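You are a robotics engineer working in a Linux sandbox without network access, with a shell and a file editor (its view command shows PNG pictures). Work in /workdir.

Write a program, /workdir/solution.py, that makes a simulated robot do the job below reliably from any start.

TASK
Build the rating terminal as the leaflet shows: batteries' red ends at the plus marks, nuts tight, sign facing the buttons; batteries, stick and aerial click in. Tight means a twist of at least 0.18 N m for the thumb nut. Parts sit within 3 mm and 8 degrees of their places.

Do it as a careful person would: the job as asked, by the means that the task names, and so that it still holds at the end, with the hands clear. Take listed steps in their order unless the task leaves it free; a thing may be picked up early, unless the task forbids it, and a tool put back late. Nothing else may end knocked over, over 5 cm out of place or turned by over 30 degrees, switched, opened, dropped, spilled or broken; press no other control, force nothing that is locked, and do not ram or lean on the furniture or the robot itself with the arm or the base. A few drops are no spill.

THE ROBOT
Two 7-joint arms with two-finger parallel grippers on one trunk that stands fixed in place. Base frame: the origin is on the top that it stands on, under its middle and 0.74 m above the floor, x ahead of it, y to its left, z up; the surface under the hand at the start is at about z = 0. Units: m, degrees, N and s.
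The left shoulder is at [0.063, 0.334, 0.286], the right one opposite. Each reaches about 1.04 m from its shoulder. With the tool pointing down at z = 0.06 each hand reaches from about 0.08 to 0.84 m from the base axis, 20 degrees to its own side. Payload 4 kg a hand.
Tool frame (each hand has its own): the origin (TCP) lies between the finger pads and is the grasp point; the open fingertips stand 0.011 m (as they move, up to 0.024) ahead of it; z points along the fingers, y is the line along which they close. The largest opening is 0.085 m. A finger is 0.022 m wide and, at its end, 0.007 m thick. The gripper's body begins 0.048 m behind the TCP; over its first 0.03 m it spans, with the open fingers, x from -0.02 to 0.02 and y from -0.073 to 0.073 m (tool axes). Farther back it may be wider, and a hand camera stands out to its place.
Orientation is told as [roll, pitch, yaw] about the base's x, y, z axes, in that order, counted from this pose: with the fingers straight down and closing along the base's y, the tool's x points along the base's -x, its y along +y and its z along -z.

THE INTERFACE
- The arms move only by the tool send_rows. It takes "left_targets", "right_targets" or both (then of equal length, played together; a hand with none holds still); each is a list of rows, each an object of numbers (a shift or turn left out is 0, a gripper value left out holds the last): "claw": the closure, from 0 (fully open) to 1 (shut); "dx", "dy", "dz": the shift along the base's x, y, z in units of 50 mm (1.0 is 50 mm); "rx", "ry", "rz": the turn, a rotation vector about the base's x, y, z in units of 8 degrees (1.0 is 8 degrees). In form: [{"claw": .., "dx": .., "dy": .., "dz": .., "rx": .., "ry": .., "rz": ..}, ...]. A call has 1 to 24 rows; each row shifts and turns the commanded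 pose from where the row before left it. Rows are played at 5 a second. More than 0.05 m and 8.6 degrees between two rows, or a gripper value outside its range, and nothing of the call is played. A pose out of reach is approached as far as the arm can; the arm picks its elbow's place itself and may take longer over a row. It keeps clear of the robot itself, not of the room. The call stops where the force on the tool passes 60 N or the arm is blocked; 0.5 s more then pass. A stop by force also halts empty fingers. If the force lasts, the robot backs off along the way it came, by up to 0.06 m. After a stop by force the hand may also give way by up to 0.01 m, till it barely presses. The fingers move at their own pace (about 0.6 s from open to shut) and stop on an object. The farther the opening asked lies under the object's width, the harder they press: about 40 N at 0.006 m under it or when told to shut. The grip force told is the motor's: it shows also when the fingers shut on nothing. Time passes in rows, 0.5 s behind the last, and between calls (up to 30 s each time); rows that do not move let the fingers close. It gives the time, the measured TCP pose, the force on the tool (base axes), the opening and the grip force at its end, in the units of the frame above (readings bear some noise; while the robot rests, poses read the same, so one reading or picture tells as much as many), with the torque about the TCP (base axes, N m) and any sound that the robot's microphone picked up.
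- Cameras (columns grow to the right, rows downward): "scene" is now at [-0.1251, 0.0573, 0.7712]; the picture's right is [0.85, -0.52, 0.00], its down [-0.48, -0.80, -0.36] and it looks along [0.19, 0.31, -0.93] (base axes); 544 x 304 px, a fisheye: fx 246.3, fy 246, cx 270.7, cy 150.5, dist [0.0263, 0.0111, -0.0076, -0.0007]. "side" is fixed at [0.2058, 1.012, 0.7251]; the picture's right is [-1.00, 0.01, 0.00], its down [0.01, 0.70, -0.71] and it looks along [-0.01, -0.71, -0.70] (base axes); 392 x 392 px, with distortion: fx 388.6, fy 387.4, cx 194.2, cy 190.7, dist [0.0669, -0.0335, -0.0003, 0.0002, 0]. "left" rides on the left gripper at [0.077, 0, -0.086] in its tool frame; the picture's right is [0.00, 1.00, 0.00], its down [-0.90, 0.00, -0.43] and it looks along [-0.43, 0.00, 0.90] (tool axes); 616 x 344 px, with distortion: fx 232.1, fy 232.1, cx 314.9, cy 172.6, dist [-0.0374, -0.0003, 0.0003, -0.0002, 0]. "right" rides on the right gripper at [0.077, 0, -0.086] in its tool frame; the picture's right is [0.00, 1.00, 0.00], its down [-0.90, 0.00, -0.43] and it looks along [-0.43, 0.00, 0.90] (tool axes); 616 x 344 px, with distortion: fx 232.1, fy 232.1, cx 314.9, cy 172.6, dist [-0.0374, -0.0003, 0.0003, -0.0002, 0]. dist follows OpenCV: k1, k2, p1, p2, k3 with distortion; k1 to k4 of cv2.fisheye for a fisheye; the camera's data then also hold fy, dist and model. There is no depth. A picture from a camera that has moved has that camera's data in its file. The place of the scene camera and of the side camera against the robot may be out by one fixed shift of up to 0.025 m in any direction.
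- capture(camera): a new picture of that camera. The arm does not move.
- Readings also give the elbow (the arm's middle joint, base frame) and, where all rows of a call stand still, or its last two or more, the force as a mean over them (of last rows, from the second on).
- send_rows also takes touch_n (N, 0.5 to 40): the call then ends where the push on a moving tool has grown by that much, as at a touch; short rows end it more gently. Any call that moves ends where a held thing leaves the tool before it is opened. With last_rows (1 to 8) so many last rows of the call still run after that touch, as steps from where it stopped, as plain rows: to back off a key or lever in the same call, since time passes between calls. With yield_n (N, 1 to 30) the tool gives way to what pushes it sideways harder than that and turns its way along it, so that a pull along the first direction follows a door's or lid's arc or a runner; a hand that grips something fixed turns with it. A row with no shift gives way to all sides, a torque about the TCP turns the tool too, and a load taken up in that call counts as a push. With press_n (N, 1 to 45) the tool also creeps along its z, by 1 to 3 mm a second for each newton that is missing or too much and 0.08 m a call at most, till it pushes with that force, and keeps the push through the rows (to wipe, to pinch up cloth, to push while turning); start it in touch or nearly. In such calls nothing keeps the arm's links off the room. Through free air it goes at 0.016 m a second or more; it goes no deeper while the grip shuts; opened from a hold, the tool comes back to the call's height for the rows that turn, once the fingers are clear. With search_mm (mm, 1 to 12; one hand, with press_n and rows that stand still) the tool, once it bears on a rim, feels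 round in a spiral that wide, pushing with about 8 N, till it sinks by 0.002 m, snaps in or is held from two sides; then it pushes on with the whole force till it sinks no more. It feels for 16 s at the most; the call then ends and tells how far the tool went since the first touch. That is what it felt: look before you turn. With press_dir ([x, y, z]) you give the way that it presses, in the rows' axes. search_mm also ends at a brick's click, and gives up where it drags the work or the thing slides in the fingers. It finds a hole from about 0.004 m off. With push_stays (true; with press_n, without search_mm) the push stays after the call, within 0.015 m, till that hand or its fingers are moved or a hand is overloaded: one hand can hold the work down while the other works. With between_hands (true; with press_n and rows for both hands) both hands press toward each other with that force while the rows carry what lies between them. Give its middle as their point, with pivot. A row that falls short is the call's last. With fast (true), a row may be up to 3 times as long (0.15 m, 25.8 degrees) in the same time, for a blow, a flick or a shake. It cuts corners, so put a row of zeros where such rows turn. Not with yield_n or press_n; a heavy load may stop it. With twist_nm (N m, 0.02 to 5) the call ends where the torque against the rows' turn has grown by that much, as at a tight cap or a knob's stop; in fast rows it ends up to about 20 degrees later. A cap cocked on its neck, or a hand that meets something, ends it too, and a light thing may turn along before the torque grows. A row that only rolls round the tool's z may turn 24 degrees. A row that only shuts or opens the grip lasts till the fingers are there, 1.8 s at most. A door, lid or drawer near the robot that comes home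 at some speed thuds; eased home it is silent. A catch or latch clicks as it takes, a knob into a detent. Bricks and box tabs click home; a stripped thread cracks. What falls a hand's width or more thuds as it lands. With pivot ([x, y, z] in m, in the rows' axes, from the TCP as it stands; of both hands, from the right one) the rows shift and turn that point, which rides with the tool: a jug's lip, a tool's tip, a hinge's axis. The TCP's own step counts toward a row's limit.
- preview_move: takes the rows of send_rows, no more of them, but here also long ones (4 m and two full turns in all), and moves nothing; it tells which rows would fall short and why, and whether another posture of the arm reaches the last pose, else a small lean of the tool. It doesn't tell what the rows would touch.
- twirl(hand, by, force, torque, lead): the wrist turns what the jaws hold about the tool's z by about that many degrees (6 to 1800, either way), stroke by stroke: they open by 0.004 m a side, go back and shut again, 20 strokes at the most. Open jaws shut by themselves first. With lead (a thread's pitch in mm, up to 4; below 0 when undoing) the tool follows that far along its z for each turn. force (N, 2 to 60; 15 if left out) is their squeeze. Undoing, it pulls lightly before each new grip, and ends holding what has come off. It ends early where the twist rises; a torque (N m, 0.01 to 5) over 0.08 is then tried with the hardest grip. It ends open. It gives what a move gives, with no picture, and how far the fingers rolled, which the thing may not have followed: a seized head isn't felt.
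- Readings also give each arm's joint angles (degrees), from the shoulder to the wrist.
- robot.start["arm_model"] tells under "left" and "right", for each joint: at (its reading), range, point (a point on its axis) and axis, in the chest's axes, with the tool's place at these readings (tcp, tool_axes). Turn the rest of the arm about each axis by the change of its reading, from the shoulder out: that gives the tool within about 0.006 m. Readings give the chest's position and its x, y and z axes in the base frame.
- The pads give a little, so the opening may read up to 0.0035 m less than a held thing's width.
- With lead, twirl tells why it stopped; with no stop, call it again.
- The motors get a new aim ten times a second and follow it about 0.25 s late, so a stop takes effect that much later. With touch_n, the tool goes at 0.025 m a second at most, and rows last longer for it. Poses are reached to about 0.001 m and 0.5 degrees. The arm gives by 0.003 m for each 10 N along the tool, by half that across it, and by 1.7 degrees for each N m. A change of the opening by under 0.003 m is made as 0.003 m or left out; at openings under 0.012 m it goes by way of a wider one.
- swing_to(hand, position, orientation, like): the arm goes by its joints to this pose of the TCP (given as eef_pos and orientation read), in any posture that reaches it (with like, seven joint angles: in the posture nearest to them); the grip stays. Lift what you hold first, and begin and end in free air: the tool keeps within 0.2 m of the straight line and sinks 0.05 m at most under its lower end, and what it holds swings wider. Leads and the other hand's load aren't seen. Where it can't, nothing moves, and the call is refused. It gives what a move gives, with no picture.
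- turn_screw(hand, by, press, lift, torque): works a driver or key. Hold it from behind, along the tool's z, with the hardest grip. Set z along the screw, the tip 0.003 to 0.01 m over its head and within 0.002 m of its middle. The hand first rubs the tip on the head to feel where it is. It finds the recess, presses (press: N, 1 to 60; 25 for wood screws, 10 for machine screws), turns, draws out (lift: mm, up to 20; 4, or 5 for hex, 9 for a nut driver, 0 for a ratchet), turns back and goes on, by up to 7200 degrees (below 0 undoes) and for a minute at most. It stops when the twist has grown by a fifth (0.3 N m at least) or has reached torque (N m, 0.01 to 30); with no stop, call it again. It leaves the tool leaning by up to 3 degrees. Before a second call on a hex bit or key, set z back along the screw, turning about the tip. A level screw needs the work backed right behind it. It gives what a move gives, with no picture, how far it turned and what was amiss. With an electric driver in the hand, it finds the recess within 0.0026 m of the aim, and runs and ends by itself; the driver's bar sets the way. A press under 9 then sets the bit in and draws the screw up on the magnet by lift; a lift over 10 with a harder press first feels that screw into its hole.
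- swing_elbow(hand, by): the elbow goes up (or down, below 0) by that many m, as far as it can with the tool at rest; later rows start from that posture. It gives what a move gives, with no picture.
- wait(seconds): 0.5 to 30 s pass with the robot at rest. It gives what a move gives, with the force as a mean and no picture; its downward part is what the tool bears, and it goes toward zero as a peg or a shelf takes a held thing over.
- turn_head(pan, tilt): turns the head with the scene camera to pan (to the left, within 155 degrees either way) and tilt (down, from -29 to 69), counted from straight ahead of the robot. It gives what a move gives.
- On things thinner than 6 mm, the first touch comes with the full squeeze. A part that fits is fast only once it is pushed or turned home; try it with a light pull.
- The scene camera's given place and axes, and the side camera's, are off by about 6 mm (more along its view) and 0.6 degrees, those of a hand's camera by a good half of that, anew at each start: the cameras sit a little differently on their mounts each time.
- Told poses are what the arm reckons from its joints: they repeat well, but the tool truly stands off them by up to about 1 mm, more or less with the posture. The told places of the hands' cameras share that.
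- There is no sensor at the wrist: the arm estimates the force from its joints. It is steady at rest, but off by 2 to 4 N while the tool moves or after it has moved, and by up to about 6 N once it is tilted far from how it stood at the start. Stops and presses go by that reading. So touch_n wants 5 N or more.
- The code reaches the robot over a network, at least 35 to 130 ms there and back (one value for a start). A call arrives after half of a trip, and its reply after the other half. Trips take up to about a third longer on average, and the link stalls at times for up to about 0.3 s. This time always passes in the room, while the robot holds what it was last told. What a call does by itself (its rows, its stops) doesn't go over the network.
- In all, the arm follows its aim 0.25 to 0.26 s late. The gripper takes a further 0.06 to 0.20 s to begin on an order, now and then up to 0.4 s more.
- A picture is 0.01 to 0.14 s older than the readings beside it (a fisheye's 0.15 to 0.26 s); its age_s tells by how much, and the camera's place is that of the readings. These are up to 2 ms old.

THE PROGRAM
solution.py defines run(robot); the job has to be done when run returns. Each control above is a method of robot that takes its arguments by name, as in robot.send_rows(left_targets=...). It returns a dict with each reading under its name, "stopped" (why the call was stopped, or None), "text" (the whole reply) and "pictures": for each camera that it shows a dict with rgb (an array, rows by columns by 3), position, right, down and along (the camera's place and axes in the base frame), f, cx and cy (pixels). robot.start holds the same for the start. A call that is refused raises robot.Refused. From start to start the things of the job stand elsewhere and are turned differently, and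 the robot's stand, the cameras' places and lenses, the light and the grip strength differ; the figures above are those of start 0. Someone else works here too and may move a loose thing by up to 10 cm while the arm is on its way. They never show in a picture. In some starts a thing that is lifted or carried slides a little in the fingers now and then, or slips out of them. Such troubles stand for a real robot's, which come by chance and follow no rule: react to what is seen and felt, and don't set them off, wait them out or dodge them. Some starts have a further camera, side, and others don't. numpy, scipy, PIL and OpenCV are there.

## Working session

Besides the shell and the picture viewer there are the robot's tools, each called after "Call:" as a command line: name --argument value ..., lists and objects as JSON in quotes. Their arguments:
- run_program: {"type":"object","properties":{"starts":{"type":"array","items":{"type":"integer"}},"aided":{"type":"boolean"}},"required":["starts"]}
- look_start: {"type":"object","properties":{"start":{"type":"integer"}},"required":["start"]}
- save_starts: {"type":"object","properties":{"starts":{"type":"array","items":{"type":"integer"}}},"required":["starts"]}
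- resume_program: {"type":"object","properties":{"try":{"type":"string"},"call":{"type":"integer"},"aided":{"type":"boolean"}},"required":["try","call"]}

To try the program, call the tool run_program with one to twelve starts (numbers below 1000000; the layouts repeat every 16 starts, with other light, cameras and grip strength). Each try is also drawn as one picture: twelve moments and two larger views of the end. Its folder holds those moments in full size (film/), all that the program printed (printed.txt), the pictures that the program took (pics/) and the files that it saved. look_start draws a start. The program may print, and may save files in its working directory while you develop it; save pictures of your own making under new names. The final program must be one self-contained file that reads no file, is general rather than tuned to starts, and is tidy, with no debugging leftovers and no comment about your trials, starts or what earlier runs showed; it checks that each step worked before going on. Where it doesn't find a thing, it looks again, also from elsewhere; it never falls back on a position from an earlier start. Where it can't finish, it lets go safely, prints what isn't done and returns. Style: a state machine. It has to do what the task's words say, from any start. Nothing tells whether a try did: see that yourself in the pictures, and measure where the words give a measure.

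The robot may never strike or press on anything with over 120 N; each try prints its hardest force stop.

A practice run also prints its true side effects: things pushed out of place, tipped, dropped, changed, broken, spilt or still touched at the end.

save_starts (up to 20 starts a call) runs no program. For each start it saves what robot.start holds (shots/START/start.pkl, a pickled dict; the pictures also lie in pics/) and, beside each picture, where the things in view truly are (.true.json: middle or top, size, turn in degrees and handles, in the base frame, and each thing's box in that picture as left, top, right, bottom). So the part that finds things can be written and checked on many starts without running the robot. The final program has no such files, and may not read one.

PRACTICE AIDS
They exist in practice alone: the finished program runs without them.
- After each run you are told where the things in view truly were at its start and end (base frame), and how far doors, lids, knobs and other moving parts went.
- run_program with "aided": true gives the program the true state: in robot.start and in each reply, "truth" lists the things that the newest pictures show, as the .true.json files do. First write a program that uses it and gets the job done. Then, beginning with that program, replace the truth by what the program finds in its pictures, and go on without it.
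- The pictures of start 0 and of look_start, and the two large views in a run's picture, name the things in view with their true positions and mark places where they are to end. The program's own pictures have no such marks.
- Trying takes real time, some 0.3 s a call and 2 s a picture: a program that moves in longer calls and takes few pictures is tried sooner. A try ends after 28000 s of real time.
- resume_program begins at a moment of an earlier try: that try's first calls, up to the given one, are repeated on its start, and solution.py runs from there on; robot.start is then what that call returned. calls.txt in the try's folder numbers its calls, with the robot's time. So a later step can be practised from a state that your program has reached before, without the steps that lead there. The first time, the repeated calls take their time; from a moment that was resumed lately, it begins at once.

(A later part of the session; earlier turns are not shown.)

```bash
cd /workdir; cat src/40_job.py | tail -n +521; cat dev/harness.py
```

```text
    def set_down(self):
        self.part.tries += 1
        self.see_held(self.look(), ASKEW)
        self.arm.line(self.placing(0.03))
        if self.arm.feel(self.placing(-0.02), 2 * MM, 6):
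            self.arm.press(5, 2)
        self.arm.grip(self.arm.width + 0.8 * MM)  # fingers that open at once would kick it over
        self.let_go(self.move.place.opening)
        return self.choose

    def align(self):
        """Lines the part up with its seat, both seen in the same picture."""
        thing = self.part
        for height in (9 * MM, 3 * MM, 3 * MM):
            view = self.look()
            self.see_held(view, ASKEW, close=height < 5 * MM)
            if self.misfits >= 3:
                raise Setback(f"the {thing.name} sits badly in the hand")
            others = self.bodies(thing, thing.guide) + [(thing.shape, view.tool @ self.held)]
            self.goal = self.see_case([view], thing.guide, others) @ thing.seat
            pose = self.placing(thing.kind.depth + height)
            aside = length((pose - self.arm.aim)[:2, 3])
            self.arm.line(moved(pose, max(0, self.arm.aim[2, 3] - pose[2, 3]) * EZ))
            if self.arm.aim[2, 3] > pose[2, 3] + 0.1 * MM and self.arm.feel(pose, 4 * MM, 9):
                self.misfits += 1
                self.held = inverse(self.arm.pose) @ moved(self.arm.pose @ self.held, (thing.kind.depth - self.short()) * EZ)
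                raise Setback(f"the {thing.name} hangs lower than it seemed")
            if height < 5 * MM and aside < MM:
                break
        return self.insert

    def insert(self):
        """Lowers the part into its seat, feeling for the way in where it bears on the rim."""
        arm, thing, kind = self.arm, self.part, self.part.kind
        arm.clicked = False
        arm.feel(self.placing(-4 * MM), 1.5 * MM, 6)
        if self.short() > kind.entered - 1.5 * MM:
            arm.press(7, 3)
        rim = self.short()
        if rim > kind.entered and kind is not BATTERY_KIND:
            arm.press(10, 3, search_mm=3.5)
        if kind.clicks:
            arm.press_to_click()
        arm.ease()
        highest = np.clip(rim - 3 * MM, kind.entered, kind.entered + 3 * MM)
        click_due = kind.clicks and not self.move.hold.frail and self.misfits < 2
        if not arm.clicked and (click_due or not (2.5 if kind.screws else -5) * MM < self.short() < highest):
            self.misfits += 1
            if kind.screws:
                arm.play(between(arm.aim, moved(arm.aim @ turn(EZ, -45), 0.3 * MM * EZ)))  # in case it has caught the thread
            raise Setback(f"the {thing.name} did not go in")
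        return self.tighten if kind.screws else self.release

    def push_home(self):
        """Presses a part that stands in its seat the rest of the way, with the shut fingertips on its top."""
        thing, arm = self.part, self.arm
        seated = np.r_[thing.centre[:2], carry(self.seat(thing), thing.shape.corners)[:, 2].max() + fingertip(0)]
        if not self.go_to_any([pointing(seated + 0.04 * EZ, yaw) for yaw in range(0, 360, 30)]):
            raise NoWay(f"the top of the {thing.name} is out of reach")
        arm.grip(0)
        arm.clicked = False
        touched = arm.feel(moved(arm.aim, -0.044 * EZ), 2 * MM, 6)
        if touched:
            arm.press_to_click()
        down = touched and abs(arm.pose[2, 3] - seated[2]) < 1.5 * MM
        arm.line(moved(arm.aim, HOVER * EZ), 0.02)
        if not (arm.clicked or down):
            raise Stuck(f"the {thing.name} does not click in")
        return self.accept(thing)

    def tighten(self):
        """Runs the nut down its stud, and turns it on until it bears the twist."""
        arm, nut, width = self.arm, self.part, self.move.hold.width
        nut.pose, self.held = arm.pose @ self.held, None
        arm.grip(width + 9 * MM)
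        height = self.goal[2, 3] + (THREAD_TURNS * THREAD_PITCH - 3) * MM + fingertip(width)
        arm.line(pointing((*nut.centre[:2], height), heading(arm.pose)[0]))
        turns = 0
        for _ in range(6):
            rolled, stopped = arm.twirl(360 * np.clip(THREAD_TURNS + 0.3 - turns, 0.6, 2.5), THREAD_PITCH, 1.4 * TIGHT)
            turns += rolled / 360
            if stopped:
                break
        if not stopped or turns < THREAD_TURNS - 2 or not any(arm.wrench(5) > 1.7 * TIGHT for _ in range(8)):
            raise Setback("the thumb nut did not get tight")
        self.accept(nut)
        arm.untangle(arm.parking)
        return self.choose

    def let_go(self, opening):
        self.part.pose, self.held = self.arm.pose @ self.held, None
        self.arm.grip(opening)
        self.arm.line(backed(self.arm.aim, HOVER), 0.02)

    def release(self):
        """Lets go, and looks whether the part sits in its place."""
        thing = self.part
        self.let_go(self.move.place.opening)
        if thing.kind.clicks:
            return self.accept(thing) if self.arm.clicked else self.approach
        self.views = [self.look()]
        if not self.checked(thing):
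            raise Setback(f"the {thing.name} is not in its place")
        return self.accept(thing)

    def inspect(self):
        """Looks from the front whether the parts that only rest in their seats are still there."""
        self.look_over(carry(self.case.pose, (0, -0.06, 0.03)), 0.17)
        for thing in self.unfastened():
            thing.inspected = True
            if not self.checked(thing):
                self.failed = Setback(f"the {thing.name} is not in its place")
                thing.tries += 1
                thing.lose()
        return self.choose

    # ---- the states: setbacks and the end

    def recover(self):
        """Gets the hand clear after a setback, and takes the work up again."""
        arm, thing = self.arm, self.part
        arm.ease()
        if self.held is not None:
            arm.take(self.robot.wait(seconds=1))
            if not self.holding():
                thing.pose, thing.last_seen, self.held = None, arm.pose[:3, 3], None
                arm.grip(arm.width + 8 * MM)
        if arm.pose[2, 3] < 0.16:
            arm.play(between(arm.aim, backed(arm.aim, 0.04), 0.01))
        if isinstance(self.failed, NoWay):
            with contextlib.suppress(self.robot.Refused):
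                arm.untangle(arm.parking)
        if thing is None:
            return self.survey
        if self.case.last_seen is not None:
            return self.find_case
        if self.held is None and thing.pose is not None and isinstance(self.failed, (NoGrasp, NoWay)):
            return self.examine
        return self.choose if self.held is None else self.bring

    def examine(self):
        """Looks closely at how a part lies that there was no getting at, and whether a grasp can take it after all."""
        self.look_closely(self.part)
        self.refind()
        with contextlib.suppress(NoGrasp):
            self.plan()
            return self.choose
        return self.draw_out

    def draw_out(self):
        """Draws a part that is hemmed in out into the open, with the shut fingertips pressed on its top."""
        thing = self.part
        self.left.barred, self.right.barred = [], []
        for arm, tool, step in ways_out(thing.shape, thing.pose, self.arms, self.bodies(thing), thing.tries):
            self.use(arm)
            self.go(backed(tool, HOVER), [tool, moved(tool, step)])
            arm.grip(0)
            if arm.feel(moved(tool, -8 * MM * EZ), 3 * MM, 6):
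                arm.play(between(arm.aim, moved(arm.aim, step), 4 * MM), press_n=7, press_dir=[0, 0, -1])
            arm.line(backed(arm.aim, HOVER))
            break
        thing.lose()
        return self.choose

    def find_case(self):
        """Looks for the case around where it was, by its face plate once that is on."""
        self.look_over(self.case.last_seen, 0.22)
        guide = self.plate if self.plate.fitted else self.case
        loose = [(thing.shape, thing.pose) for thing in self.things
                 if thing.pose is not None and not thing.fitted and thing not in (self.case, self.part)]
        pose = guide.finder.find(Evidence(self.views, self.furniture + loose), self.table) if self.views else None
        if pose is None:
            raise Setback("the case was not found")
        self.set_case(pose)
        self.case.last_seen = None
        return self.choose if self.held is None else self.bring

    def finish(self):
        """Puts down what is still held, takes the hands clear and tells what is not done."""
        with contextlib.suppress(Setback, self.robot.Refused):
            if self.held is not None:
                self.arm.feel(moved(self.arm.aim, -self.arm.aim[2, 3] * EZ), 5 * MM, 6)
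                self.let_go(self.arm.width + 8 * MM)
            for arm in (self.arm, self.arm.other):
                self.park(arm)
        undone = [thing.name for thing in self.parts if not thing.fitted]
        print(f"Not done: {', '.join(undone)} ({self.failed})." if undone else "The terminal is built.")

    def step(self, state):
        try:
            return state()
        except (Setback, self.robot.Refused) as setback:
            self.failed, thing = setback, self.part or self.case
            thing.tries += 1
            return self.recover if thing.tries <= PATIENCE else self.finish


def run(robot):
    job = Job(robot)
    state = job.rise
    while state is not None:
        state = job.step(state)

# ======================= dev harness (not part of the final program)
import pickle, sys, types, io, os, glob, time
_G=globals(); _m=types.ModuleType('sol'); _m.__dict__.update(_G); sys.modules['sol']=_m
for _v in list(_G.values()):
    if isinstance(_v,type) and _v.__module__==__name__: _v.__module__='sol'
np.set_printoptions(precision=2,suppress=True,linewidth=200)
_LOG=open('log.txt','w')
_ELB=open('elbow.txt','w')
def log(*a): print(*a,file=_LOG,flush=True)
def _consts():
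    c={}
    for k,v in _G.items():
        if isinstance(v,(Shape,Flat,Small,Kind)) or k in ("stick_plug","sign_print"): c[k]=v
    return c
class _Spy:
    def __init__(s,r): s._r=r; s.start=r.start; s.Refused=r.Refused; s.n=0; s.t=r.start['time']; s.last=None; s.j={}; s.bad=0; s.truth=r.start.get('truth')
    def __getattr__(s,name):
        def f(**k):
            s.n+=1
            try: r=getattr(s._r,name)(**k)
            except s.Refused as e: log('   REFUSED',name,e); raise
            s.t=r.get('time',s.t)
            s.j={a:r.get(a+'_joint angles',s.j.get(a)) for a in('left','right')}
            if name not in('capture','preview_move'): print(s.n,name,*[(a[0],r[a+'_elbow'],s.j[a]) for a in ('left','right')],file=_ELB,flush=True)
            if r.get('truth'): s.truth=r['truth']
            if name=='capture': s.last=s.n; return r
            extra=[l for l in r['text'].split('\n') if l and not l.startswith(('stops so far','left joints','right joints','left_','right_','chest','head','time','truth','every row'))]
            extra=[l.split(';')[0].replace('the force on the tool changed by as much as was asked','TOUCH') if 'as was asked' in l else l for l in extra]
            opt={a:b for a,b in k.items() if not a.endswith('targets') and a!='press_dir'}
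            h=k.get('hand') or ('left' if 'left_targets' in k else 'right')
            rows=k.get(h+'_targets',[]); claw=rows and 'claw' in rows[-1]
            if name=='preview_move':
                s.bad+=bool(extra)
                if extra and s.bad%10==1: log(f'   #{s.n} preview({s.bad})',str(extra)[str(extra).find('('):][:90],s.j.get(h))
            elif name=='swing_to' and not extra: log(f'   #{s.n} swing {h[0]}',np.round(k['like']),np.round(np.array(s.j[h])-k['like']),np.round((np.array(r[h+'_eef_pos'])-k['position'])*1e3,1))
            elif name=='twirl': log(f'   #{s.n} twirl',round(k['by']),'z',r[h+'_eef_pos'][2],*extra,s.j[h])
            elif _STATE=='tighten' and not extra: print(round(r[h+'_torque'][2],2),end=' ',file=_LOG)
            elif extra or (opt and _STATE!='pick') or (claw and rows[-1]['claw']>.99) or VERBOSE:
                log(f'   #{s.n} {s.t} {h[0]} {name if name!="send_rows" else len(rows)}',opt,'z',round(r[h+'_eef_pos'][2]*1e3,1),'F',r[h+'_wrist_force'],*([np.array(r[h+'_eef_pos'][:2])*1e3,'M',r[h+'_torque']] if VERBOSE else []),'w',r[h+'_grip_width'],r[h+'_grasp_force'],*extra,*([r[h+'_joint angles']] if VERBOSE else []))
            return r
        return f
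def _save(job,state):
    if state.__name__ not in SAVE: return
    ids={id(v):k for k,v in _consts().items()}; ids[id(job.robot)]='ROBOT'
    class P(pickle.Pickler):
        def persistent_id(s,o): return ids.get(id(o))
    os.makedirs('states',exist_ok=True)
    tones={id(v):v.__dict__.pop('tones',None) for v in job.views}
    for v in job.views: v.rgb=v.rgb.astype(np.uint8)
    P(open(f'states/{job.robot.n:04d}_{state.__name__}.pkl','wb')).dump((job,state.__name__,job.robot.n))
    for v in job.views:
        v.rgb=v.rgb.astype(np.float32)
        if tones[id(v)] is not None: v.tones=tones[id(v)]
def _load(path,robot):
    c=dict(_consts(),ROBOT=robot)
    class U(pickle.Unpickler):
        def persistent_load(s,k): return c[k]
        def find_class(s,m,n): n={'Printed':'Marked'}.get(n,n); return Exception if n=='Refused' else _G[n] if n in _G and m=='sol' else super().find_class(m,n)
    job,name,n=U(open(path,'rb')).load()
    for v in job.views: v.rgb=v.rgb.astype(np.float32); v.__dict__.setdefault('in_the_way',v.__dict__.get('other_arm'))
    job.left.other,job.right.other=job.right,job.left; job.set_parking(); [a.__dict__.setdefault("barred",[]) for a in job.arms]; [t.__dict__.setdefault('searches',0) for t in job.things]
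    return job,name,n
SAVE=('drag_case','draw_out','survey','calibrate','find_parts','choose','pick','align','insert','tighten','release','finish','inspect','recover','push_home')
_fit=fit; _refit=refit; _SPY=None; _STATE=''
def refit(views,shape,T,others,leeway,about=None):
    T2,q=_refit(views,shape,T,others,leeway,about)
    A=about if about is not None else frame(None,carry(T,shape.middle)); d=to_twist(inverse(A)@T2@inverse(T)@A)
    if _SPY and not sys._getframe(1).f_code.co_name=="confirm": log(f'     fit#{_SPY.last} {"held" if about is not None else "seat" if leeway is SETTLED else "guide"} q={q:.2f} d',np.round(d[:3]*1e3,1),np.round(np.degrees(d[3:]),1))
    return T2,q
_travel=Arm.travel
def _tr(s,goal,bodies,load=np.zeros((0,4)),onward=()):
    try: _travel(s,goal,bodies,load,onward)
    except NoWay as e:
        if _SPY and 'no way' in str(e):
            ws=list(itertools.islice(s.ways(s.aim,goal,np.concatenate([hand_balls(round(s.width,3)),load]),bodies),13))
            if getattr(s,'_nw',None)!=_SPY.n: log('     noway',s.side,len(ws),'ways',s.aim[:3,3],round(heading(s.aim)[0]),'->',goal[:3,3],round(heading(goal)[0]),np.array(s.postures([s.aim,goal])).T.ravel(),np.round(s.read('joint angles')))
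            s._nw=_SPY.n; os.makedirs('states',exist_ok=True); pickle.dump((s.side,s.aim,goal,[T for _,T in bodies],load,list(onward),dict(s.readings,pictures=0)),open(f'states/{_SPY.n:04d}_noway.pk','wb'))
        raise
Arm.travel=_tr
def _truth(job,t):
    if t is None or t.pose is None: return ''
    c=carry(t.pose,t.shape.middle); s=f'{c*1e3} tip{angle(t.pose[:3,2],EZ):.0f}'
    tr=job.robot.truth
    if tr:
        x=min(tr,key=lambda x:length(c-x['centre'])); s+=f' | {x["name"]} {np.round((x["centre"]-c)*1e3,1)} t{x["tilt"]}'
    return s
def run(robot):
    global _SPY,_STATE
    _SPY=spy=_Spy(robot)
    if RESUME and robot.start['time']>0:
        job,name,spy.n=_load(RESUME,spy); state=getattr(job,name); job.left.readings.update({k:v for k,v in robot.start.items() if k!='pictures'})
        fresh=parts_list(job.case)
        for k,v in Job(spy).__dict__.items(): job.__dict__.setdefault(k,v)
        for t in job.things: t.__dict__.setdefault('last_seen',None)
        if job.arm is None: job.arm=job.right
        for a,b in zip(job.things[2:],fresh):
            a.kind,a.finder,a.shape,a.home=b.kind,b.finder,b.shape,b.home; a.seat[:3,3]=b.seat[:3,3]
    else:
        job=Job(spy); state=job.rise
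    _JOB[:]=[job]
    while state is not None:
        _STATE=state.__name__; _save(job,state); t0=time.process_time()
        if STOP(job,state): break
        if _STATE not in('choose','bring','align'): log(f'[{spy.n} t={spy.t}] {_STATE}',job.part.name if job.part and _STATE in('approach','seek') else '',_truth(job,job.part) if _STATE in('pick',) else '',f'short {job.short()*1e3:.1f}' if _STATE in('insert','release','tighten') and job.held is not None else '')
        if _STATE=='pick': m=job.move; log('     move',m.arm.side,'seat' if np.allclose(m.goal,job.seat(job.part)) else f'STAGE {m.goal[:3,3]*1e3}',f'cost {m.cost:.1f} tilt {angle(m.pick.tool[:3,2],-EZ):.0f},{angle(m.place.tool[:3,2],-EZ):.0f} open {m.pick.opening*1e3:.0f},{m.place.opening*1e3:.0f}',np.array(m.arm.postures([m.place.tool])).ravel())
        c0=job.case.pose
        f0=job.failed; state=job.step(state)
        if job.failed is not f0 and job.failed: log('  !! SETBACK',job.failed)
        if _STATE=='drag_case': log('     drag',job.arm.side,(job.case.pose-c0)[:2,3]*1e3,round(wrap(yaw_of(job.case.pose)-yaw_of(c0)),1),'room',round(job.spare_room(c0),3),round(job.spare_room(job.case.pose),3))
        if _STATE=='find_parts':
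            for t in job.things: log('    ',t.name,_truth(job,t))
        if _STATE=='calibrate':
            for a in job.arms: d=to_twist(inverse(NOMINAL_MOUNT)@a.mount); log('    ',a.side,d[:3]*1e3,np.degrees(d[3:]),a.offset*1e3)
        if time.process_time()-t0>4: log(f'     cpu {time.process_time()-t0:.0f}')
    print('fitted',sum(t.fitted for t in job.parts),'time',spy.t)
ONLY=(); _JOB=[]; _bring=Job.bring; _release=Job.release; _tighten=Job.tighten; _p2c=Arm.press_to_click; _choose=Job.choose
def _left(job): return job.part is not None and getattr(job.part,'dropped',0)<DROP(job)
def bring(job):
    t=job.part; arm=job.arm
    if _left(job) and getattr(t,'armed',True):
        t.dropped=getattr(t,'dropped',0)+1; t.armed=False; t.t0=job.robot.n; job.misfits=0
        rng=np.random.default_rng(int(abs(job.case.pose[0,3])*1e7)+job.parts.index(t)*10+t.dropped)
        t.__dict__.setdefault('origin',t.centre); u=np.clip(rng.uniform(-.25,1.25),0,1); c=t.origin*(1-u)+carry(job.seat(t),t.shape.middle)*u
        now=carry(arm.pose@job.held,t.shape.middle); goal=moved(arm.aim,(c-now)*(1,1,0)+rng.normal(size=3)*(.006,.006,0)+(0,0,rng.uniform(-.02,.0)))
        with contextlib.suppress(Setback): job.go(moved(goal,(0,0,max(0,.062-carry(goal@job.held,t.shape.corners)[:,2].min())*(u>.5))))
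        log('  ** DROP',t.name,arm.pose[:3,3]*1e3)
        arm.grip(arm.width+.012); job.robot.wait(seconds=.5); arm.grip(0); raise Setback('forced drop')
    return _bring(job)
def _again(job):
    t=job.part; log(f'  ** CYCLE ok {t.name} tries {t.tries} calls {job.robot.n-getattr(t,"t0",0)}')
    if not _left(job) or job.arm.clicked: return None
    job.arm.line(moved(job.arm.aim,.05*EZ),.01); t.tries=0; t.armed=True; return job.bring
def release(job): return (getattr(job.part,'dropped',0) and _again(job)) or _release(job)
def tighten(job): return (getattr(job.part,'dropped',0) and _again(job)) or _tighten(job)
def _p(arm):
    if not (_JOB and _STATE=='insert' and _left(_JOB[0])): _p2c(arm)
def choose(job):
    if ONLY: job.parts=[t for t in job.parts if t.name in ONLY]
    t=next((t for t in job.parts if not t.fitted),None)
    if t is not None and getattr(t,'dropped',0) and t.tries>PATIENCE-2 and job.held is None:
        log('  ** CYCLE FAILED',t.name); t.fitted=t.inspected=True
    return _choose(job)
Job.bring,Job.release,Job.tighten,Job.choose,Arm.press_to_click=bring,release,tighten,choose,_p
_lg=Job.let_go
def _tt(job,tag):
    x=min(job.robot.truth or [{'centre':0}],key=lambda x:length(carry(job.goal,job.part.shape.middle)-x['centre']))
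    if 'name' in x: log('     ~',tag,x['name'],np.round((x['centre']-carry(job.goal,job.part.shape.middle))*1e3,1),'t',x['tilt'],'goal',job.goal[:3,3]*1e3,round(angle(job.goal[:3,2],EZ)),'w',job.arm.width)
def let_go(job,opening):
    if _STATE!='set_down' or job.robot.truth is None: return _lg(job,opening)
    job.look(); _tt(job,'loose'); job.part.pose,job.held=job.arm.pose@job.held,None
    job.arm.grip(opening); job.arm.line(backed(job.arm.aim,HOVER),0.02); job.look(); _tt(job,'up')
Job.let_go=let_go
```

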